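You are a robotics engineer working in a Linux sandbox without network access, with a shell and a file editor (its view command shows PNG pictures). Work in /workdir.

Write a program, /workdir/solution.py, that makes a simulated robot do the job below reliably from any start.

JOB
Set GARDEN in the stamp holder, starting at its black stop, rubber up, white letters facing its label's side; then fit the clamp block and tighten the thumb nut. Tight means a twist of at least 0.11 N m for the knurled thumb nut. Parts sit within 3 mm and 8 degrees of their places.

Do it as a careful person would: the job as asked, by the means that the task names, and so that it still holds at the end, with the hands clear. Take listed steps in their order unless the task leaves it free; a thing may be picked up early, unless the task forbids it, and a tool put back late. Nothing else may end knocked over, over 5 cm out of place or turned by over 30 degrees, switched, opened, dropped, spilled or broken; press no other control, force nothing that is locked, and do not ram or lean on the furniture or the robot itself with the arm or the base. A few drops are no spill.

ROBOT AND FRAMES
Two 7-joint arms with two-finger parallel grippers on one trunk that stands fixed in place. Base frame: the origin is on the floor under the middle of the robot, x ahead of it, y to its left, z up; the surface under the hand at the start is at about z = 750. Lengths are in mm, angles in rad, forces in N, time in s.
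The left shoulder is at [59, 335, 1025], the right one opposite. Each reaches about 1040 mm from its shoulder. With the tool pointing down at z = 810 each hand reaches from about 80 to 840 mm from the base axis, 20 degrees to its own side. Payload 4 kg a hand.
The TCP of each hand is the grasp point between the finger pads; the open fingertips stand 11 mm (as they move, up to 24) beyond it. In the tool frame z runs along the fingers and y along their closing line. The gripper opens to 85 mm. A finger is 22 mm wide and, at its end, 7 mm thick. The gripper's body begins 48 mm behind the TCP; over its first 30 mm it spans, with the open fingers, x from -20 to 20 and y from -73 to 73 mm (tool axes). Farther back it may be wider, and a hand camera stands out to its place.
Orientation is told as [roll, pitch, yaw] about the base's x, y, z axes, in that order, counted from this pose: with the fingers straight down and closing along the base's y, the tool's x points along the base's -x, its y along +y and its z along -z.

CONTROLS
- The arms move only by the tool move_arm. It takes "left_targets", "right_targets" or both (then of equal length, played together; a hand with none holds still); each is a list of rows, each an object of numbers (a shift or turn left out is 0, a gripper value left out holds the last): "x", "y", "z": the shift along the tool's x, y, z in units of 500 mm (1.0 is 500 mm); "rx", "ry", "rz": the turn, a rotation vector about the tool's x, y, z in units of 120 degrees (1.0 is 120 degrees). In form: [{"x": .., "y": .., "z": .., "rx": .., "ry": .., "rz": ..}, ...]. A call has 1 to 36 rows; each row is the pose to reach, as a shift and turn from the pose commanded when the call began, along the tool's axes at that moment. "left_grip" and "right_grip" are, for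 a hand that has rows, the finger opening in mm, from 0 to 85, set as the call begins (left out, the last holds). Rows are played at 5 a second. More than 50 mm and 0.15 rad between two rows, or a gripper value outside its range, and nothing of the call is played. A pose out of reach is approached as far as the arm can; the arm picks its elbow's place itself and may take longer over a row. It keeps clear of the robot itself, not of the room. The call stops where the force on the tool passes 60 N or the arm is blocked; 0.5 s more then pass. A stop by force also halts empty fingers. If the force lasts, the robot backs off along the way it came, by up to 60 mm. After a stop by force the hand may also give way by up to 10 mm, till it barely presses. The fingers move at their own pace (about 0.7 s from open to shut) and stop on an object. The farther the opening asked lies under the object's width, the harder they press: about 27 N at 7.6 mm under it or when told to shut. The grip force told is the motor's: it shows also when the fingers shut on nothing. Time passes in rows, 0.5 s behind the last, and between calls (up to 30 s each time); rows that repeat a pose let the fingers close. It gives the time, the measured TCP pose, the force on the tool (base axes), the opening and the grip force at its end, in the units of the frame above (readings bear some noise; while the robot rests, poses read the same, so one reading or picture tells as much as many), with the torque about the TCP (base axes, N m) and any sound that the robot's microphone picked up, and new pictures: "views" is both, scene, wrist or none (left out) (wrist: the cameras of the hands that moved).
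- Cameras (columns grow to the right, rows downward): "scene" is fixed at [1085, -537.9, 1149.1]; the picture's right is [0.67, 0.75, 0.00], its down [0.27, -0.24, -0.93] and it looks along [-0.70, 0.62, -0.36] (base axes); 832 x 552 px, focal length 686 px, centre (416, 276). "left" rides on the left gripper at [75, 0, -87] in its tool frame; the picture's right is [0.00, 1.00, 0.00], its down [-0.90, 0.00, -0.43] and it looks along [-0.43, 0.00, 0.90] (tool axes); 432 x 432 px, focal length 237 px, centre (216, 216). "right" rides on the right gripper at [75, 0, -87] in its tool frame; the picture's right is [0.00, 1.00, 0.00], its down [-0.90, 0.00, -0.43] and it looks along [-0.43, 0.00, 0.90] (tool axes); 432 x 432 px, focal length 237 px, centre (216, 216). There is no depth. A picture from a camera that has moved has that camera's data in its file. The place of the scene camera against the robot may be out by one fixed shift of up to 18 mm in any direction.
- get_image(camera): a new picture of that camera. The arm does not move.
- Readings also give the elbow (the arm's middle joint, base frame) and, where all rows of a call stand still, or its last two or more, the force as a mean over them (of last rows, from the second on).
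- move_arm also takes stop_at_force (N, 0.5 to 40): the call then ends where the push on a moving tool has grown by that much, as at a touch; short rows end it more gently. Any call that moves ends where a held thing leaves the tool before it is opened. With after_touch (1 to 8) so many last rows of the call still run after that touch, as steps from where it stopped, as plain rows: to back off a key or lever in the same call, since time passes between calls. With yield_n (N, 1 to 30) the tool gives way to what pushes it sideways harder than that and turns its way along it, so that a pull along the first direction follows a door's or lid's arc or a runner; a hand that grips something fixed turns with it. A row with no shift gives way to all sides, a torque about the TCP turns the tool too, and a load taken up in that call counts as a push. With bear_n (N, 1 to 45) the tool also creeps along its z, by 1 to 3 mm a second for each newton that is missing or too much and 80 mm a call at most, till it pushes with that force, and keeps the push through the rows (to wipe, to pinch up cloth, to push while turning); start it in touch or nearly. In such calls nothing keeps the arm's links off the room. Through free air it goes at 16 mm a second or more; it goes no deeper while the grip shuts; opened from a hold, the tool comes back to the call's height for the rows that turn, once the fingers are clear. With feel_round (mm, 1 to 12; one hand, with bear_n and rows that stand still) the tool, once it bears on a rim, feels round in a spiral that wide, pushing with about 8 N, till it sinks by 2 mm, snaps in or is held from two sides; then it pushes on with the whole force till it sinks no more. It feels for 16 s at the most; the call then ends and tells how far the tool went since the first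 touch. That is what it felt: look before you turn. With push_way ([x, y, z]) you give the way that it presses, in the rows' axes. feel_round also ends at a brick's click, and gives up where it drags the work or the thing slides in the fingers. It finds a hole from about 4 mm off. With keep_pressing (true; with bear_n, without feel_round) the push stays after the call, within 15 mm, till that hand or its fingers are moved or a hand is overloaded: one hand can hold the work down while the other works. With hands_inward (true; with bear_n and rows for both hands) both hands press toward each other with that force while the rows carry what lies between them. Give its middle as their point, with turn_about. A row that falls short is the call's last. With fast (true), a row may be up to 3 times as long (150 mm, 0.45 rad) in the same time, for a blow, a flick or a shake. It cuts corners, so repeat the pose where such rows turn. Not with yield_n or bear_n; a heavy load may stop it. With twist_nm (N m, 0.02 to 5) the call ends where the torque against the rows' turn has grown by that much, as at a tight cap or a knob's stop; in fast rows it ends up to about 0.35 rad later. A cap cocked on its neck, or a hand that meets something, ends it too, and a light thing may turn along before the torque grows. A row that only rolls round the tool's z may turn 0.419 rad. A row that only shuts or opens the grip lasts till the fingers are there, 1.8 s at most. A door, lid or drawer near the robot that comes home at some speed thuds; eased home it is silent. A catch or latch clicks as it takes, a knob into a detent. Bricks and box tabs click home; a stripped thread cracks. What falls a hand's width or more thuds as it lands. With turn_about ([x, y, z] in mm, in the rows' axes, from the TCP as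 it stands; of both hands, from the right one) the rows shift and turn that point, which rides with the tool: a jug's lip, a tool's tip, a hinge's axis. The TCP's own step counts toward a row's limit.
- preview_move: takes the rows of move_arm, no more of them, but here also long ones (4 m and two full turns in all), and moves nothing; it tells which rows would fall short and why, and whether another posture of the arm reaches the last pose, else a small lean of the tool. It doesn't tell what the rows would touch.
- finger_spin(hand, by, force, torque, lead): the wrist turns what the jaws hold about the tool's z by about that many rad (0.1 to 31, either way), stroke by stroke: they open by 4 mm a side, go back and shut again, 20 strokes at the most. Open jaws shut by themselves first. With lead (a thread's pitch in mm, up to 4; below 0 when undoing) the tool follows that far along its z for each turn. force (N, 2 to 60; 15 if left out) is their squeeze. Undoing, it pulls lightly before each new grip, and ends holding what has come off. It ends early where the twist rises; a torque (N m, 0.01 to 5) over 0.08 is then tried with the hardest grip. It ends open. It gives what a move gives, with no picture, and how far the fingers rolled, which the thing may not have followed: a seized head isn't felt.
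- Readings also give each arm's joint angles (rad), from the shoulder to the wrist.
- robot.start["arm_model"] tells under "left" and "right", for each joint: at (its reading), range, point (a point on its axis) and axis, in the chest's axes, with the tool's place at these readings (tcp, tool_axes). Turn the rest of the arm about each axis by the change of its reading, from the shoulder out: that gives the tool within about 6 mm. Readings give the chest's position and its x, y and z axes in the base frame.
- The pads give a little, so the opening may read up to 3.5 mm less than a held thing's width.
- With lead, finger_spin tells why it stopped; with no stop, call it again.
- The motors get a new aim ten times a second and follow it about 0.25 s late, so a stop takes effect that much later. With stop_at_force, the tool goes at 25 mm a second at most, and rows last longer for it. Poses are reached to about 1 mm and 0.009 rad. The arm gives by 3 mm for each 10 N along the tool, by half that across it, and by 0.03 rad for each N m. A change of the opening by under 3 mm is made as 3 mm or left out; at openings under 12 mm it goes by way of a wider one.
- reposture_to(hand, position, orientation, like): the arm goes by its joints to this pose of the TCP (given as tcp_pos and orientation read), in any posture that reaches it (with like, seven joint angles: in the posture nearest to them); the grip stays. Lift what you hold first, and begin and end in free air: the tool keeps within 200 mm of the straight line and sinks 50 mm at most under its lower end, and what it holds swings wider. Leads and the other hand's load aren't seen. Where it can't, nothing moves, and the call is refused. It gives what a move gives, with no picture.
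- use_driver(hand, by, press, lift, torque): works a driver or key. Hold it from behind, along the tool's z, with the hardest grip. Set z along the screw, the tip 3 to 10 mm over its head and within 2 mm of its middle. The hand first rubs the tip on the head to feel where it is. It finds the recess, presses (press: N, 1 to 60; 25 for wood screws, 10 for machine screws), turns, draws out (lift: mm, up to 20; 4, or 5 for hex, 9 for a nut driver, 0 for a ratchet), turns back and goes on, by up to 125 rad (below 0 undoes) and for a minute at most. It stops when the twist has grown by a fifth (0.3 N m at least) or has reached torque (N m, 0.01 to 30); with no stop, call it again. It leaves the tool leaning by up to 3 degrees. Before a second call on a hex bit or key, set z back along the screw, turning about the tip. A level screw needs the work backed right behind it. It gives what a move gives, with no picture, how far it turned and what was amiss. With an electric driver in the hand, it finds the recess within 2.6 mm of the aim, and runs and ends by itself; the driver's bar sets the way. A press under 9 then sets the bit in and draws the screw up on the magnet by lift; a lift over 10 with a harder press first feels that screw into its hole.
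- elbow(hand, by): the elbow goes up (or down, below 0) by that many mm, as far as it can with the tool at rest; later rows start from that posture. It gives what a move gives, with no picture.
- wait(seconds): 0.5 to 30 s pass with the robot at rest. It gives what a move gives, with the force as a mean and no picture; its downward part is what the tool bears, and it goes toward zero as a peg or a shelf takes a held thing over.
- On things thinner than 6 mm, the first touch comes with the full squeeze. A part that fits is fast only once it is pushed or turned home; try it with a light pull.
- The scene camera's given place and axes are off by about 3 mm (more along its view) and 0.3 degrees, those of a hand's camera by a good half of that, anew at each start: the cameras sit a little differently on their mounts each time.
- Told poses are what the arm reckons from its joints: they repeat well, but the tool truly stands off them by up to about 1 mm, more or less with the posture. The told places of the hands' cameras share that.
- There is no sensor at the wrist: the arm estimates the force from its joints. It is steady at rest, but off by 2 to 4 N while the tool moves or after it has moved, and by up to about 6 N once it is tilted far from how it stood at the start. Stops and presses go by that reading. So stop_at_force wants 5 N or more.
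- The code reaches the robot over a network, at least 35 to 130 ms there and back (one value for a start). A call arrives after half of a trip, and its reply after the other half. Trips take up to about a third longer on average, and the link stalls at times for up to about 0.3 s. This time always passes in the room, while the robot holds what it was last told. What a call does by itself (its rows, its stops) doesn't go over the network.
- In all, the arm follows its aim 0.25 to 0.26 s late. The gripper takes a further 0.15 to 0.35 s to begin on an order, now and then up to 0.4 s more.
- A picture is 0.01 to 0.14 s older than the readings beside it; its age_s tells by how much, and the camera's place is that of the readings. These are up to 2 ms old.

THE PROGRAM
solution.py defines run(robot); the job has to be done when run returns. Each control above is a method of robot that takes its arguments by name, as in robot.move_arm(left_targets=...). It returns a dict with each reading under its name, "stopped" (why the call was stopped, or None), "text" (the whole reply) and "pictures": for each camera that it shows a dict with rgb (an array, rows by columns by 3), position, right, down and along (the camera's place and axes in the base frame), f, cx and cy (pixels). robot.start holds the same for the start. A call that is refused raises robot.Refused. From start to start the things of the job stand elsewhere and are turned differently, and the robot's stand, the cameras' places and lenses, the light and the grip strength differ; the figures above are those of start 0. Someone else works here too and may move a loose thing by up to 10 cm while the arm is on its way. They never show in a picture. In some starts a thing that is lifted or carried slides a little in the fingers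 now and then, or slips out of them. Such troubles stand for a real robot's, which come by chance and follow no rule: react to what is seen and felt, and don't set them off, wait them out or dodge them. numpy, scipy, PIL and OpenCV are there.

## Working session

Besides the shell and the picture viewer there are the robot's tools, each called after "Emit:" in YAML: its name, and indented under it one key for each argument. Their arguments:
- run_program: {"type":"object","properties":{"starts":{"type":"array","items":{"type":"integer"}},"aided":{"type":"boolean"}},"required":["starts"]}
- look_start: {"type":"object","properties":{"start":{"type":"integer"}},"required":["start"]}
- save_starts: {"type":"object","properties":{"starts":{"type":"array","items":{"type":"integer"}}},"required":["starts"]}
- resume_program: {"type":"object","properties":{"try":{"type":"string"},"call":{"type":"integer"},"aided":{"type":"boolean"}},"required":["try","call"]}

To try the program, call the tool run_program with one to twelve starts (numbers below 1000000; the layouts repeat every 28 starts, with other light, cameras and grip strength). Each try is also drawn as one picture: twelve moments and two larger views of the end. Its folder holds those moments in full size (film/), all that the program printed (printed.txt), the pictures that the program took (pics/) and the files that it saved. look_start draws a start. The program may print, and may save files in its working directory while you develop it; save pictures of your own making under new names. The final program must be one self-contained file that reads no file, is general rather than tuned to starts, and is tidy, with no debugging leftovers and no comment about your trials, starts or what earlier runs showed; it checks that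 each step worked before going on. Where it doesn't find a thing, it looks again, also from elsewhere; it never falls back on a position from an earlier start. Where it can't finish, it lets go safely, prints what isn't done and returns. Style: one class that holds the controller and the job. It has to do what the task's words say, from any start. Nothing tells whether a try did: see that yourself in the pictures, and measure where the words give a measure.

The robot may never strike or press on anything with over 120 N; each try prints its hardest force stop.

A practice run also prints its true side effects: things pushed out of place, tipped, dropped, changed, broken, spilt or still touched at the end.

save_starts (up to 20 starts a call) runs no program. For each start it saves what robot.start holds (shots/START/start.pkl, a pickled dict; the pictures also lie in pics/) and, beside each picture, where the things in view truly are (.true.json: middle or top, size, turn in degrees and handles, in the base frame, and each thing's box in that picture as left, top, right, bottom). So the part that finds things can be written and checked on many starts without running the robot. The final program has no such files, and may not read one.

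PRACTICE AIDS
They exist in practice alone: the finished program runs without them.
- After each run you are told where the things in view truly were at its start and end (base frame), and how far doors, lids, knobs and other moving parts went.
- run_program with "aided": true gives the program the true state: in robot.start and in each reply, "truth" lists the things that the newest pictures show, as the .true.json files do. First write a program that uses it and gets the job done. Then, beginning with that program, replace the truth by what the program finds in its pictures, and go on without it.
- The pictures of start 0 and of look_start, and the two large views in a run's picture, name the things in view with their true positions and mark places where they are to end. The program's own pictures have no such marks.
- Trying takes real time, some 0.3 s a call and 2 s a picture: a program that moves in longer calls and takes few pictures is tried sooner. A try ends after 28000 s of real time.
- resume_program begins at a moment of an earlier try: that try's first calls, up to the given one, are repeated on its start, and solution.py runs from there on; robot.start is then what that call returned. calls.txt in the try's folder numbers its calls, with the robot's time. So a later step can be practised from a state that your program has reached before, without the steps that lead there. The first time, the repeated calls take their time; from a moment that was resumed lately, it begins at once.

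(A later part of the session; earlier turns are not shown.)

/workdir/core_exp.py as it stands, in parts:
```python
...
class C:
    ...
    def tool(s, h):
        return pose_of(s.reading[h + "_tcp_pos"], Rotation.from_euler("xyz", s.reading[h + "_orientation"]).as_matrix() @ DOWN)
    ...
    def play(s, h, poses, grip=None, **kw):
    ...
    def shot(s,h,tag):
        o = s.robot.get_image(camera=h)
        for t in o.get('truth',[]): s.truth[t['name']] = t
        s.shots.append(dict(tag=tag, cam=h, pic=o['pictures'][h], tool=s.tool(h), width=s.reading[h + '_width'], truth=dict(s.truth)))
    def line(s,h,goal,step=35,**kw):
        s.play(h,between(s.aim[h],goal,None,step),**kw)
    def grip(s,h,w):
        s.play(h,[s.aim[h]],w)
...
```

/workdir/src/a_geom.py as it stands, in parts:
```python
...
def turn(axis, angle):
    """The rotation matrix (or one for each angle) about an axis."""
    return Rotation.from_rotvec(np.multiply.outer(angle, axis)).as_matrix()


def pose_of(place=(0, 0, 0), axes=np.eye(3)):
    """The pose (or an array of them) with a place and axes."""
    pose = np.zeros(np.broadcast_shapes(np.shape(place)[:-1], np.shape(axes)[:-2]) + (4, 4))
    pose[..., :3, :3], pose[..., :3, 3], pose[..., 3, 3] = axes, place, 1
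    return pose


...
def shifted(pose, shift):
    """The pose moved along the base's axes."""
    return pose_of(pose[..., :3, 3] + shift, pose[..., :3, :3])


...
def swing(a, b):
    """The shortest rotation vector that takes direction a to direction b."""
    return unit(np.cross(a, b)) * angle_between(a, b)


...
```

```bash
cd /workdir; ls runs; for r in runs/009* runs/010* runs/011*; do echo == $r; cut -c1-160 $r/calls.txt | tail -32; done; cut -c1-600 runs/011*/printed.txt | tail -32
```

```text
002_start1
004_start0
005_start0
006_start0
007_start2
007_start3
008_start15
008_start8
009_start1
009_start13
009_start14
009_start16
009_start17
009_start19
009_start21
009_start23
009_start26
009_start27
009_start6
009_start7
010_start0
011_start0
== runs/009_start1
30 47.1 s move_arm
31 47.9 s move_arm
32 48.0 s get_image
33 52.1 s move_arm
34 52.9 s move_arm
35 53.0 s get_image
36 57.9 s move_arm
37 60.3 s move_arm
38 61.1 s move_arm
39 61.2 s get_image
40 65.1 s move_arm
41 65.9 s move_arm
42 66.0 s get_image
43 68.1 s move_arm
44 68.9 s move_arm
45 69.0 s get_image
46 72.9 s move_arm
47 73.7 s move_arm
48 73.8 s get_image
49 75.8 s move_arm
50 76.6 s move_arm
51 76.7 s get_image
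52 81.2 s move_arm
53 82.0 s move_arm
54 82.1 s get_image
55 86.4 s move_arm
56 90.9 s move_arm
57 92.5 s move_arm
58 92.7 s get_image
59 94.3 s move_arm
60 95.1 s move_arm
61 95.3 s get_image
== runs/009_start13
34 58.8 s get_image
35 63.1 s move_arm
36 63.9 s move_arm
37 63.9 s get_image
38 65.3 s move_arm
39 66.0 s move_arm
40 66.1 s get_image
41 70.9 s move_arm
42 73.8 s move_arm
43 74.6 s move_arm
44 74.6 s get_image
45 79.4 s move_arm
46 81.9 s move_arm
47 82.7 s move_arm
48 82.7 s get_image
49 87.7 s move_arm
50 91.2 s move_arm
51 91.9 s move_arm
52 92.0 s get_image
53 96.9 s move_arm
54 97.6 s move_arm
55 97.7 s get_image
56 102.4 s move_arm
57 103.8 s move_arm
58 104.5 s move_arm
59 104.6 s get_image
60 107.9 s move_arm
61 108.7 s move_arm
62 108.8 s get_image
63 110.9 s move_arm
64 111.7 s move_arm
65 111.7 s get_image
== runs/009_start14
34 53.1 s move_arm
35 53.9 s move_arm
36 53.9 s get_image
37 58.7 s move_arm
38 59.5 s move_arm
39 60.2 s move_arm
40 60.3 s get_image
41 65.0 s move_arm
42 66.0 s move_arm
43 66.8 s move_arm
44 66.8 s get_image
45 71.6 s move_arm
46 73.5 s move_arm
47 74.3 s move_arm
48 74.3 s get_image
49 79.1 s move_arm
50 81.3 s move_arm
51 82.0 s move_arm
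52 82.1 s get_image
53 84.7 s move_arm
54 85.4 s move_arm
55 85.5 s get_image
56 88.7 s move_arm
57 89.4 s move_arm
58 89.5 s get_image
59 93.7 s move_arm
60 98.0 s move_arm
61 98.7 s move_arm
62 98.8 s get_image
63 100.9 s move_arm
64 101.7 s move_arm
65 101.7 s get_image
== runs/009_start16
31 55.1 s move_arm
32 56.0 s move_arm
33 56.1 s get_image
34 58.4 s move_arm
35 59.2 s move_arm
36 59.4 s get_image
37 60.9 s move_arm
38 61.7 s move_arm
39 61.8 s get_image
40 66.6 s move_arm
41 67.5 s move_arm
42 67.6 s get_image
43 68.7 s move_arm
44 69.5 s move_arm
45 69.7 s get_image
46 71.1 s move_arm
47 72.0 s move_arm
48 72.2 s get_image
49 77.0 s move_arm
50 77.9 s move_arm
51 78.7 s move_arm
52 78.8 s get_image
53 83.7 s move_arm
54 84.6 s move_arm
55 85.4 s move_arm
56 85.6 s get_image
57 89.1 s move_arm
58 89.9 s move_arm
59 90.1 s get_image
60 92.2 s move_arm
61 93.1 s move_arm
62 93.2 s get_image
== runs/009_start17
30 45.0 s get_image
31 46.7 s move_arm
32 47.5 s move_arm
33 47.5 s get_image
34 49.6 s move_arm
35 50.4 s move_arm
36 50.4 s get_image
37 53.5 s move_arm
38 54.3 s move_arm
39 54.4 s get_image
40 55.9 s move_arm
41 56.7 s move_arm
42 56.8 s get_image
43 60.4 s move_arm
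44 64.1 s move_arm
45 64.9 s move_arm
46 65.0 s get_image
47 67.0 s move_arm
48 67.8 s move_arm
49 67.9 s get_image
50 69.3 s move_arm
51 70.1 s move_arm
52 70.2 s get_image
53 72.4 s move_arm
54 73.2 s move_arm
55 73.3 s get_image
56 76.8 s move_arm
57 77.5 s move_arm
58 77.6 s get_image
59 78.7 s move_arm
60 79.5 s move_arm
61 79.6 s get_image
== runs/009_start19
30 44.1 s move_arm
31 44.9 s move_arm
32 44.9 s get_image
33 48.7 s move_arm
34 49.5 s move_arm
35 49.5 s get_image
36 51.5 s move_arm
37 52.4 s move_arm
38 52.4 s get_image
39 55.6 s move_arm
40 56.4 s move_arm
41 56.4 s get_image
42 60.6 s move_arm
43 61.4 s move_arm
44 61.4 s get_image
45 66.2 s move_arm
46 67.8 s move_arm
47 68.5 s move_arm
48 68.6 s get_image
49 70.5 s move_arm
50 71.3 s move_arm
51 71.4 s get_image
52 75.0 s move_arm
53 79.7 s move_arm
54 80.4 s move_arm
55 80.5 s get_image
56 83.2 s move_arm
57 84.0 s move_arm
58 84.0 s get_image
59 86.0 s move_arm
60 86.7 s move_arm
61 86.8 s get_image
== runs/009_start21
29 43.9 s get_image
30 45.5 s move_arm
31 46.3 s move_arm
32 46.4 s get_image
33 50.8 s move_arm
34 51.6 s move_arm
35 51.7 s get_image
36 53.5 s move_arm
37 54.3 s move_arm
38 54.4 s get_image
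39 57.0 s move_arm
40 57.8 s move_arm
41 57.9 s get_image
42 59.9 s move_arm
43 60.7 s move_arm
44 60.8 s get_image
45 63.0 s move_arm
46 63.8 s move_arm
47 63.9 s get_image
48 68.3 s move_arm
49 72.8 s move_arm
50 74.4 s move_arm
51 74.5 s get_image
52 79.1 s move_arm
53 79.9 s move_arm
54 80.0 s get_image
55 82.2 s move_arm
56 83.0 s move_arm
57 83.1 s get_image
58 85.2 s move_arm
59 86.0 s move_arm
60 86.1 s get_image
== runs/009_start23
35 65.3 s move_arm
36 66.2 s move_arm
37 66.5 s get_image
38 67.7 s move_arm
39 68.5 s move_arm
40 68.7 s get_image
41 73.5 s move_arm
42 75.0 s move_arm
43 75.8 s move_arm
44 75.9 s get_image
45 80.8 s move_arm
46 83.2 s move_arm
47 84.1 s move_arm
48 84.4 s get_image
49 89.3 s move_arm
50 91.5 s move_arm
51 92.3 s move_arm
52 92.5 s get_image
53 95.5 s move_arm
54 96.3 s move_arm
55 96.5 s get_image
56 98.1 s move_arm
57 99.0 s move_arm
58 99.1 s get_image
59 103.7 s move_arm
60 106.9 s move_arm
61 108.6 s move_arm
62 108.7 s get_image
63 113.6 s move_arm
64 115.6 s move_arm
65 116.5 s move_arm
66 116.6 s get_image
== runs/009_start26
32 61.1 s move_arm
33 61.8 s move_arm
34 61.9 s get_image
35 64.8 s move_arm
36 65.6 s move_arm
37 65.7 s get_image
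38 70.4 s move_arm
39 72.0 s move_arm
40 72.7 s move_arm
41 72.8 s get_image
42 74.2 s move_arm
43 74.9 s move_arm
44 75.0 s get_image
45 77.7 s move_arm
46 78.5 s move_arm
47 78.5 s get_image
48 82.3 s move_arm
49 85.8 s move_arm
50 86.6 s move_arm
51 86.6 s get_image
52 90.0 s move_arm
53 90.8 s move_arm
54 90.8 s get_image
55 92.4 s move_arm
56 93.2 s move_arm
57 93.2 s get_image
58 94.7 s move_arm
59 95.4 s move_arm
60 95.5 s get_image
61 96.9 s move_arm
62 97.6 s move_arm
63 97.7 s get_image
== runs/009_start27
35 63.0 s move_arm
36 63.8 s move_arm
37 63.9 s get_image
38 68.9 s move_arm
39 73.1 s move_arm
40 73.9 s move_arm
41 74.0 s get_image
42 76.1 s move_arm
43 76.9 s move_arm
44 77.0 s get_image
45 79.2 s move_arm
46 80.0 s move_arm
47 80.1 s get_image
48 84.9 s move_arm
49 86.1 s move_arm
50 86.9 s move_arm
51 87.0 s get_image
52 91.4 s move_arm
53 96.5 s move_arm
54 98.1 s move_arm
55 98.2 s get_image
56 102.8 s move_arm
57 107.5 s move_arm
58 108.3 s move_arm
59 108.4 s get_image
60 113.2 s move_arm
61 117.4 s move_arm
62 118.2 s move_arm
63 118.3 s get_image
64 120.9 s move_arm
65 121.7 s move_arm
66 121.8 s get_image
== runs/009_start6
34 61.4 s get_image
35 65.6 s move_arm
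36 70.0 s move_arm
37 70.8 s move_arm
38 70.9 s get_image
39 75.9 s move_arm
40 77.1 s move_arm
41 77.9 s move_arm
42 78.0 s get_image
43 82.8 s move_arm
44 84.7 s move_arm
45 85.5 s move_arm
46 85.6 s get_image
47 90.5 s move_arm
48 91.3 s move_arm
49 92.1 s move_arm
50 92.2 s get_image
51 94.0 s move_arm
52 94.8 s move_arm
53 94.9 s get_image
54 98.1 s move_arm
55 98.9 s move_arm
56 99.0 s get_image
57 102.2 s move_arm
58 103.0 s move_arm
59 103.1 s get_image
60 104.9 s move_arm
61 105.7 s move_arm
62 105.8 s get_image
63 109.0 s move_arm
64 109.8 s move_arm
65 109.9 s get_image
== runs/009_start7
35 49.0 s move_arm
36 49.0 s get_image
37 53.8 s move_arm
38 55.6 s move_arm
39 56.3 s move_arm
40 56.4 s get_image
41 61.2 s move_arm
42 62.1 s move_arm
43 62.9 s move_arm
44 63.0 s get_image
45 67.8 s move_arm
46 68.9 s move_arm
47 69.7 s move_arm
48 69.7 s get_image
49 71.4 s move_arm
50 72.2 s move_arm
51 72.2 s get_image
52 73.9 s move_arm
53 74.7 s move_arm
54 74.7 s get_image
55 79.7 s move_arm
56 84.1 s move_arm
57 84.8 s move_arm
58 84.9 s get_image
59 89.2 s move_arm
60 94.1 s move_arm
61 95.6 s move_arm
62 95.7 s get_image
63 99.8 s move_arm
64 103.0 s move_arm
65 103.7 s move_arm
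66 103.8 s get_image
== runs/010_start0
7 13.9 s get_image
8 16.4 s move_arm
9 16.4 s get_image
10 17.3 s move_arm
11 17.4 s get_image
12 21.1 s move_arm
13 21.2 s get_image
14 39.0 s move_arm
15 39.0 s get_image
16 40.6 s move_arm
17 41.6 s move_arm
18 41.6 s get_image
19 43.7 s move_arm
20 43.7 s get_image
21 45.1 s move_arm
22 46.5 s move_arm
23 47.4 s move_arm
24 47.5 s get_image
25 49.4 s move_arm
26 49.5 s get_image
27 50.4 s move_arm
28 50.5 s get_image
29 53.0 s move_arm
30 53.1 s get_image
31 87.7 s finger_spin
32 87.8 s get_image
33 89.8 s finger_spin
34 89.9 s get_image
35 92.0 s finger_spin
36 92.0 s get_image
37 93.0 s move_arm
38 93.0 s get_image
== runs/011_start0
9 16.4 s get_image
10 17.3 s move_arm
11 17.4 s get_image
12 21.1 s move_arm
13 21.2 s get_image
14 39.0 s move_arm
15 39.0 s get_image
16 40.6 s move_arm
17 41.6 s move_arm
18 41.6 s get_image
19 43.7 s move_arm
20 43.7 s get_image
21 45.1 s move_arm
22 46.5 s move_arm
23 47.4 s move_arm
24 49.2 s move_arm
25 50.1 s move_arm
26 50.2 s get_image
27 52.7 s move_arm
28 52.8 s get_image
29 101.0 s finger_spin
30 101.1 s get_image
31 157.4 s finger_spin
32 157.5 s get_image
33 214.7 s finger_spin
34 214.8 s get_image
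35 268.6 s finger_spin
36 268.6 s get_image
37 270.1 s finger_spin
38 270.1 s get_image
39 271.1 s move_arm
40 271.2 s get_image
near 50.1 [726.2, -97.6, 831.8] [-0.005, 0.005, -2.48] F [0.6, -2.9, -2.4] T [0.5, 0.06, 0.02] w 20.5 27.3 None
[([726.0, -96.0, 809.0], -166.0, [802.0, 815.0]), ([678.0, -141.0, 779.0], 41.0, [759.0, 799.0]), ([726.0, -98.0, 781.0], 41.0, [773.0, 790.0])]
t: 52.7 | right_tcp_pos: [726.8, -97.2, 827.9] | right_orientation: [-0.005, 0.003, -2.48] | right_wrist_force: [2.6, -1.9, 1.2] | right_ft_torque: [0.24, 0.42, 0.06] | right_width: 20.5 | right_grip_force: 26.8 | right joints allow a turn about the tool's z of: [3.491, -2.967] | stopped in row 10 (right hand): the force on the tool changed by as much as was asked; the commanded pose now lies on the row's line, as far along as the tool got
depth -0.6000000000000227
[([727.0, -96.0, 805.0], -166.0, [798.0, 812.0]), ([679.0, -141.0, 779.0], 41.0, [758.0, 801.0]), ([726.0, -98.0, 781.0], 41.0, [772.0, 790.0])]
t: 101.0 | right_tcp_pos: [725.1, -97.7, 823.4] | right_orientation: [-0.011, -0.005, 1.227] | right_wrist_force: [0.5, -0.6, 0.6] | right_mean force: [0.53, -0.77, 0.49] | right_ft_torque: [0.13, 0.1, 0.07] | right_width: 31.5 | right_grip_force: 0.0 | fingers rolled: 12.008 | strokes: 5
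depth 3.8999999999999773
[([726.0, -97.0, 801.0], -133.0, [794.0, 807.0]), ([676.0, -137.0, 779.0], 39.0, [759.0, 799.0]), ([725.0, -96.0, 781.0], 39.0, [773.0, 790.0])]
t: 157.4 | right_tcp_pos: [725.5, -97.5, 821.8] | right_orientation: [-0.019, 0.002, 1.792] | right_wrist_force: [-0.7, -0.7, 0.7] | right_mean force: [-0.53, -0.79, 0.68] | right_ft_torque: [0.13, -0.07, 0.07] | right_width: 31.5 | right_grip_force: 0.1 | fingers rolled: 12.008 | strokes: 5
depth 5.5
[([726.0, -97.0, 799.0], -100.0, [792.0, 805.0]), ([673.0, -133.0, 779.0], 34.0, [759.0, 799.0]), ([726.0, -97.0, 781.0], 34.0, [773.0, 790.0])]
t: 214.7 | right_tcp_pos: [726.2, -97.7, 820.8] | right_orientation: [-0.026, 0.017, 2.356] | right_wrist_force: [1.1, -0.7, -1.1] | right_mean force: [0.96, -0.58, -1.15] | right_ft_torque: [0.12, 0.14, -0.04] | right_width: 31.5 | right_grip_force: 0.0 | fingers rolled: 12.008 | strokes: 5
depth 6.5
[([728.0, -97.0, 797.0], -68.0, [791.0, 804.0]), ([669.0, -123.0, 779.0], 24.0, [759.0, 799.0]), ([727.0, -97.0, 781.0], 24.0, [773.0, 790.0])]
t: 268.6 | right_tcp_pos: [725.1, -101.0, 824.8] | right_orientation: [-0.009, -0.028, 0.63] | right_wrist_force: [2.9, -1.6, 3.0] | right_mean force: [2.67, -1.77, 2.95] | right_ft_torque: [0.2, 0.29, 0.05] | right_width: 0.0 | right_grip_force: 17.4 | fingers rolled: 7.365 | strokes: 6 | stopped: the grip shut on nothing
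depth 2.5
[([735.0, -98.0, 792.0], 149.0, [782.0, 801.0]), ([740.0, -162.0, 774.0], 98.0, [750.0, 799.0]), ([731.0, -99.0, 777.0], 98.0, [766.0, 788.0])]
t: 270.1 | right_tcp_pos: [725.1, -101.1, 824.9] | right_orientation: [-0.009, -0.028, 0.63] | right_wrist_force: [2.7, -1.9, 1.1] | right_mean force: [2.84, -1.73, 1.9] | right_ft_torque: [0.2, 0.31, 0.05] | right_width: 0.0 | right_grip_force: 21.4 | fingers rolled: 0.0 | strokes: 0 | stopped: the grip shut on nothing
depth 2.3999999999999773
[([735.0, -98.0, 791.0], 149.0, [782.0, 801.0]), ([740.0, -162.0, 774.0], 98.0, [750.0, 799.0]), ([731.0, -99.0, 777.0], 98.0, [766.0, 788.0])]
```

```bash
cd /workdir; cat > e7.py <<'E'
def run(robot):
    c=C(robot);h='right'
    def txt(tag):
        r=c.reading;print(tag,r['t'],r[h+'_tcp_pos'],r[h+'_orientation'],'j7',r[h+'_joint angles'][6],'F',r[h+'_wrist_force'],'T',r[h+'_ft_torque'],'w',r[h+'_width'],r[h+'_grip_force'],'|',' | '.join(l[:150] for l in r['text'].split('\n') if not l.startswith(('left','chest','right','t:'))))
    def tr():
        c.shot(h,'');print('    ',[(c.truth[k]['centre'],c.truth[k]['yaw']) for k in('knurled thumb nut','stamp holder')])
    def roll(a,**kw):
        n=int(abs(a)/kw.pop('step',.4))+1
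        c.play(h,[c.aim[h]@pose_of(axes=turn(Z,a*k/n)) for k in range(1,n+1)],**kw)
    def vertical(z):
        R=c.aim[h][:3,:3];R=Rotation.from_rotvec(swing(R[:,2],-Z)).as_matrix()@R
        return pose_of((725.6,-97.4,z),R)
    j=lambda:c.reading[h+'_joint angles'][6]*c.arms[h].roll_sign
    c.line(h,vertical(819));txt('start');tr()
    for i in range(5):
        roll(-2.4-j(),twist_nm=.3);txt('back')
        c.line(h,vertical(c.aim[h][2,3]));c.grip(h,0);txt('shut');z=c.tool(h)[2,3]
        roll(4.7,bear_n=12,twist_nm=.2);txt('turn');tr()
        if c.reading['stopped']:
            c.reading=robot.wait(seconds=1);txt('wait')
            for t in(.1,.2,.3,.5):
                roll(.6,step=.05,bear_n=15,twist_nm=t);txt('more %s'%t);tr()
            break
        c.grip(h,32);c.line(h,vertical(z-.75))
    c.grip(h,32);txt('open');c.line(h,shifted(c.aim[h],Z*50));c.shot(h,'end');tr()
E
cat src/a_geom.py core_exp.py e7.py > solution.py
```

```text
(no output)
```

Emit:
resume_program:
  try: "011_start0"
  call: 32
  aided: true

```text
start 0: the program ran to its end; ended at 199 s after 27 calls; force stops 0; side effects: none; picture: runs/012_start0/film.png
truly, at the start (base frame, mm): stamp holder middle [679.0, -134.0, 779.0], turned 38.0 degrees; letter g block middle [693.0, 43.0, 775.0], turned -22.0 degrees; letter a block middle [608.0, 256.0, 766.0], turned 118.0 degrees; letter r block middle [528.0, -82.0, 775.0], turned 137.0 degrees; letter d block middle [483.0, -125.0, 775.0], turned 22.0 degrees; letter e block middle [671.0, 215.0, 775.0], turned 66.0 degrees; letter n block middle [568.0, 92.0, 775.0], turned -73.0 degrees; clamp block middle [541.0, -184.0, 767.0], turned -33.0 degrees; knurled thumb nut middle [688.0, -273.0,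 765.0], turned -167.0 degrees; letter o block middle [578.0, -239.0, 775.0], turned -86.0 degrees; letter s block middle [577.0, 166.0, 775.0], turned -86.0 degrees; letter t block middle [643.0, -309.0, 775.0], turned -83.0 degrees; green craft board middle [587.0, -69.0, 754.0], turned -90.0 degrees
truly, at the end (base frame, mm): stamp holder middle [759.0, -149.0, 775.0], turned 125.0 degrees; letter g block middle [693.0, 43.0, 775.0], turned -22.0 degrees; letter a block middle [608.0, 256.0, 766.0], turned 118.0 degrees; letter r block middle [528.0, -82.0, 775.0], turned 137.0 degrees; letter d block middle [483.0, -124.0, 775.0], turned 22.0 degrees; letter e block middle [671.0, 215.0, 775.0], turned 66.0 degrees; letter n block middle [567.0, 92.0, 775.0], turned -73.0 degrees; clamp block middle [723.0, -97.0, 780.0], turned 125.0 degrees; knurled thumb nut middle [723.0, -97.0, 797.0], turned 88.0 degrees; bead page marker middle [867.0, -89.0, 755.0], turned to 0.4 degrees (shut -100.0, open 100.0); bead page marker middle [865.0, -73.0, 755.0], turned to 0.4 degrees (shut -100.0, open 100.0); curl of backing paper middle [816.0, 12.0, 753.0], its own corners [[845.0, 22.0, 750.0], [797.0, -15.0, 750.0], [797.0, -15.0, 756.0], [845.0, 22.0, 756.0]], 77% lying open; green craft board middle [587.0, -69.0, 754.0], turned -90.0 degrees; letter o block middle [577.0, -239.0, 775.0], turned -86.0 degrees; wide script tape roll middle [825.0, -301.0, 770.0], turned -121.0 degrees; small kraft tape roll middle [860.0, -274.0, 756.0], turned -168.0 degrees
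truly, parts that move: bead page marker turns from -100 (shut) to 100 (open) degrees: 0.4 at the start, 0.4 to 0.4 on the way, 0.4 at the end; bead page marker turns from -100 (shut) to 100 (open) degrees: 0.4 at the start, 0.4 to 0.4 on the way, 0.4 at the end; bead page marker turns from -100 (shut) to 100 (open) degrees: 0.4 at the start, 0.4 to 0.4 on the way, 0.4 at the end; bead page marker turns from -100 (shut) to 100 (open) degrees: 0.4 at the start, 0.4 to 0.4 on the way, 0.4 at the end; bead page marker turns from -100 (shut) to 100 (open) degrees: 0.4 at the start, 0.4 to 0.4 on the way, 0.4 at the end; bead page marker turns from -100 (shut) to 100 (open) degrees: 0.4 at the start, 0.4 to 0.4 on the way, 0.4 at the end
6.8, 818.3] [0.002, 0.005, -0.456] j7 2.15 F [2.4, -1.7, -0.2] T [0.22, 0.36, -0.05] w 31.5 0.0 | 
shut 164.8 [725.2, -97.2, 818.5] [0.002, 0.004, -0.459] j7 2.145 F [2.3, -2.0, -0.1] T [0.28, 0.39, 0.03] w 20.7 26.4 | 
turn 175.8 [726.9, -98.3, 814.6] [0.002, -0.006, 1.126] j7 -2.388 F [0.0, -3.1, 12.9] T [0.18, 0.42, 0.21] w 20.7 26.7 | 
     [([727.0, -97.0, 797.0], -4.0), ([674.0, -133.0, 780.0], 35.0)]
back 187.3 [723.7, -95.9, 807.6] [-0.005, 0.005, -0.365] j7 2.246 F [0.9, -0.6, -0.5] T [0.18, 0.24, -0.04] w 28.1 3.6 | 
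shut 189.1 [725.8, -97.5, 808.2] [0.003, 0.0, -0.365] j7 2.248 F [1.2, 0.2, 1.7] T [0.15, 0.12, 0.09] w 20.0 26.6 | 
turn 190.4 [729.1, -104.0, 807.7] [-0.002, -0.004, -0.736] j7 1.901 F [-0.3, -0.8, 0.0] T [0.49, 0.08, -0.03] w 20.0 27.2 | stopped in row 2 (right hand): the torque grew by the amount asked; the commanded pose is now the measured one
     [([719.0, -94.0, 797.0], 102.0), ([765.0, -136.0, 775.0], 138.0)]
wait 192.1 [729.3, -104.2, 807.7] [-0.002, -0.004, -0.736] j7 1.901 F [-1.6, -0.3, -0.4] T [0.47, 0.1, -0.03] w 20.0 26.5 | 
more 0.1 192.9 [729.8, -105.1, 807.7] [-0.002, -0.004, -0.749] j7 1.892 F [-0.1, -2.7, -0.8] T [0.46, 0.06, 0.02] w 20.0 26.4 | stopped in row 2 (right hand): the torque grew by the amount asked; the commanded pose is now the measured one
     [([720.0, -95.0, 798.0], 101.0), ([765.0, -138.0, 775.0], 137.0)]
more 0.2 194.1 [730.1, -106.1, 807.5] [-0.005, -0.003, -0.806] j7 1.84 F [0.5, -1.5, 0.1] T [0.28, 0.08, 0.09] w 20.0 27.0 | stopped in row 3 (right hand): the torque grew by the amount asked; the commanded pose is now the measured one
     [([721.0, -95.0, 797.0], 98.0), ([764.0, -141.0, 775.0], 134.0)]
more 0.3 195.3 [730.3, -107.5, 807.5] [-0.009, -0.004, -0.885] j7 1.77 F [1.7, -0.8, 0.1] T [0.2, 0.14, 0.07] w 20.5 26.6 | stopped in row 3 (right hand): the torque grew by the amount asked; the commanded pose is now the measured one
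     [([722.0, -96.0, 797.0], 93.0), ([761.0, -145.0, 775.0], 130.0)]
more 0.5 196.7 [731.1, -109.1, 807.1] [-0.014, -0.007, -0.967] j7 1.698 F [1.9, -0.4, 0.7] T [0.08, 0.12, 0.07] w 20.5 26.8 | stopped in row 4 (right hand): the torque grew by the amount asked; the commanded pose is now the measured one
     [([723.0, -97.0, 797.0], 88.0), ([759.0, -149.0, 775.0], 125.0)]
open 197.7 [731.0, -109.1, 806.9] [-0.014, -0.007, -0.967] j7 1.698 F [0.4, -0.7, 1.0] T [0.08, 0.04, 0.1] w 32.4 0.2 | 
     [([723.0, -97.0, 797.0], 88.0), ([759.0, -149.0, 775.0], 125.0)]
```

```bash
cd /workdir; head -8 runs/012_start0/printed.txt | cut -c1-260; cat runs/012_start0/calls.txt | sed -n 32,46p | tr '\n' ';'
```

```text
start 158.2 [725.2, -97.8, 819.0] [0.003, -0.003, 1.791] j7 -1.634 F [0.4, -1.9, 0.4] T [0.33, 0.08, 0.06] w 31.5 0.2 | 
     [([726.0, -97.0, 799.0], -100.0), ([673.0, -133.0, 779.0], 34.0)]
back 162.8 [725.1, -96.8, 818.3] [0.002, 0.005, -0.456] j7 2.15 F [2.4, -1.7, -0.2] T [0.22, 0.36, -0.05] w 31.5 0.0 | 
shut 164.8 [725.2, -97.2, 818.5] [0.002, 0.004, -0.459] j7 2.145 F [2.3, -2.0, -0.1] T [0.28, 0.39, 0.03] w 20.7 26.4 | 
turn 175.8 [726.9, -98.3, 814.6] [0.002, -0.006, 1.126] j7 -2.388 F [0.0, -3.1, 12.9] T [0.18, 0.42, 0.21] w 20.7 26.7 | 
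     [([727.0, -97.0, 797.0], -4.0), ([674.0, -133.0, 780.0], 35.0)]
back 187.3 [723.7, -95.9, 807.6] [-0.005, 0.005, -0.365] j7 2.246 F [0.9, -0.6, -0.5] T [0.18, 0.24, -0.04] w 28.1 3.6 | 
shut 189.1 [725.8, -97.5, 808.2] [0.003, 0.0, -0.365] j7 2.248 F [1.2, 0.2, 1.7] T [0.15, 0.12, 0.09] w 20.0 26.6 | 
32 157.5 s get_image;33 158.2 s move_arm;34 158.3 s get_image;35 162.8 s move_arm;36 163.6 s move_arm;37 164.8 s move_arm;38 175.8 s move_arm;39 175.9 s get_image;40 177.5 s move_arm;41 178.2 s move_arm;42 187.3 s move_arm;43 187.9 s move_arm;44 189.1 s move_arm;45 190.4 s move_arm;46 190.5 s get_image;
```

```bash
cd /workdir; cat > ehead.py <<'E'
def tools_for(robot,h):
    c=C(robot)
    def txt(tag):
        r=c.reading;print(tag,r['t'],r[h+'_tcp_pos'],r[h+'_orientation'],'j7',r[h+'_joint angles'][6],'F',r[h+'_wrist_force'],'T',r[h+'_ft_torque'],'w',r[h+'_width'],r[h+'_grip_force'],'|',' | '.join(l[:170] for l in r['text'].split('\n') if not l.startswith(('left','chest','right','t:'))))
    def tr():
        c.shot(h,'');print('    ',[(c.truth[k]['centre'],c.truth[k]['yaw']) for k in('knurled thumb nut','stamp holder')])
    def roll(a,step=.4,**kw):
        n=int(abs(a)/step)+1
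        c.play(h,[c.aim[h]@pose_of(axes=turn(Z,a*k/n)) for k in range(1,n+1)],**kw)
    def vertical(z,xy=(725.9,-97.4)):
        R=c.aim[h][:3,:3];R=Rotation.from_rotvec(swing(R[:,2],-Z)).as_matrix()@R
        return pose_of((*xy,z),R)
    return c,txt,tr,roll,vertical,lambda:c.reading[h+'_joint angles'][6]*c.arms[h].roll_sign
E
cat > e8.py <<'E'
def run(robot):
    h='right';c,txt,tr,roll,vertical,j=tools_for(robot,h)
    raw=lambda **kw:setattr(c,'reading',robot.move_arm(right_targets=[{'z':0.0}],**kw))
    c.reading=robot.wait(seconds=.5);txt('wait')
    raw();txt('still')
    raw(right_grip=32);txt('open')
    raw();txt('still');c.aim[h]=c.tool(h)
    c.line(h,vertical(817.5));txt('up');tr()
E
cat src/a_geom.py core_exp.py ehead.py e8.py > solution.py
```

```text
(no output)
```

Emit:
resume_program:
  try: "012_start0"
  call: 38
  aided: true

```text
start 0: the program ran to its end; ended at 181 s after 6 calls; force stops 0; side effects: letter clamp is still touched; picture: runs/013_start0/film.png
truly, at the start (base frame, mm): stamp holder middle [679.0, -134.0, 779.0], turned 38.0 degrees; letter g block middle [693.0, 43.0, 775.0], turned -22.0 degrees; letter a block middle [608.0, 256.0, 766.0], turned 118.0 degrees; letter r block middle [528.0, -82.0, 775.0], turned 137.0 degrees; letter d block middle [483.0, -125.0, 775.0], turned 22.0 degrees; letter e block middle [671.0, 215.0, 775.0], turned 66.0 degrees; letter n block middle [568.0, 92.0, 775.0], turned -73.0 degrees; clamp block middle [541.0, -184.0, 767.0], turned -33.0 degrees; knurled thumb nut middle [688.0, -273.0, 765.0], turned -167.0 degrees; letter o block middle [578.0, -239.0, 775.0], turned -86.0 degrees; letter s block middle [577.0, 166.0, 775.0], turned -86.0 degrees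; letter t block middle [643.0, -309.0, 775.0], turned -83.0 degrees; green craft board middle [587.0, -69.0, 754.0], turned -90.0 degrees
truly, at the end (base frame, mm): stamp holder middle [673.0, -133.0, 779.0], turned 35.0 degrees; letter g block middle [693.0, 43.0, 775.0], turned -22.0 degrees; letter a block middle [608.0, 256.0, 766.0], turned 118.0 degrees; letter r block middle [528.0, -82.0, 775.0], turned 137.0 degrees; letter d block middle [483.0, -124.0, 775.0], turned 22.0 degrees; letter e block middle [671.0, 215.0, 775.0], turned 66.0 degrees; clamp block middle [725.0, -96.0, 781.0], turned 35.0 degrees; knurled thumb nut middle [726.0, -96.0, 798.0], turned -4.0 degrees; bead page marker middle [843.0, -88.0, 755.0], turned to 0.4 degrees (shut -100.0, open 100.0); bead page marker middle [842.0, -71.0, 755.0], turned to 0.4 degrees (shut -100.0, open 100.0); curl of backing paper middle [816.0, 12.0, 753.0], its own corners [[845.0, 22.0, 750.0], [797.0, -15.0, 750.0], [797.0, -15.0, 756.0], [845.0, 22.0, 756.0]], 77% lying open; green craft board middle [587.0, -69.0, 754.0], turned -90.0 degrees; torn length of washi tape middle [924.0, -44.0, 767.0], its own corners [[931.0, -14.0, 755.0], [948.0, -35.0, 755.0], [948.0, -35.0, 778.0], [931.0, -14.0, 778.0]], 19% lying open; letter o block middle [578.0, -239.0, 775.0], turned -86.0 degrees; vintage label tape roll middle [926.0, -42.0, 767.0], turned -88.0 degrees; letter t block middle [643.0, -309.0, 775.0], turned -83.0 degrees
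truly, parts that move: bead page marker turns from -100 (shut) to 100 (open) degrees: 0.4 at the start, 0.4 to 0.4 on the way, 0.4 at the end; bead page marker turns from -100 (shut) to 100 (open) degrees: 0.4 at the start, 0.4 to 0.4 on the way, 0.4 at the end
wait 176.9 [726.8, -98.0, 814.7] [0.002, -0.005, 1.124] j7 -2.388 F [-0.3, -3.3, 13.1] T [0.2, 0.38, 0.21] w 20.7 26.5 | 
still 177.6 [726.9, -98.0, 814.7] [0.002, -0.005, 1.124] j7 -2.388 F [-0.1, -3.3, 12.9] T [0.21, 0.39, 0.2] w 20.7 26.4 | 
open 179.2 [726.6, -98.2, 814.2] [0.003, -0.005, 1.126] j7 -2.386 F [1.4, -1.2, 2.1] T [0.16, 0.19, 0.11] w 31.5 0.0 | 
still 180.0 [726.6, -98.2, 814.2] [0.003, -0.005, 1.126] j7 -2.386 F [1.3, -1.2, 2.0] T [0.15, 0.18, 0.11] w 31.5 0.0 | 
up 180.8 [725.9, -97.0, 813.8] [-0.005, 0.005, 1.124] j7 -2.395 F [1.4, -2.9, 6.4] T [0.22, 0.31, -0.02] w 32.0 0.9 | 
     [([726.0, -96.0, 798.0], -4.0), ([673.0, -133.0, 779.0], 35.0)]
```

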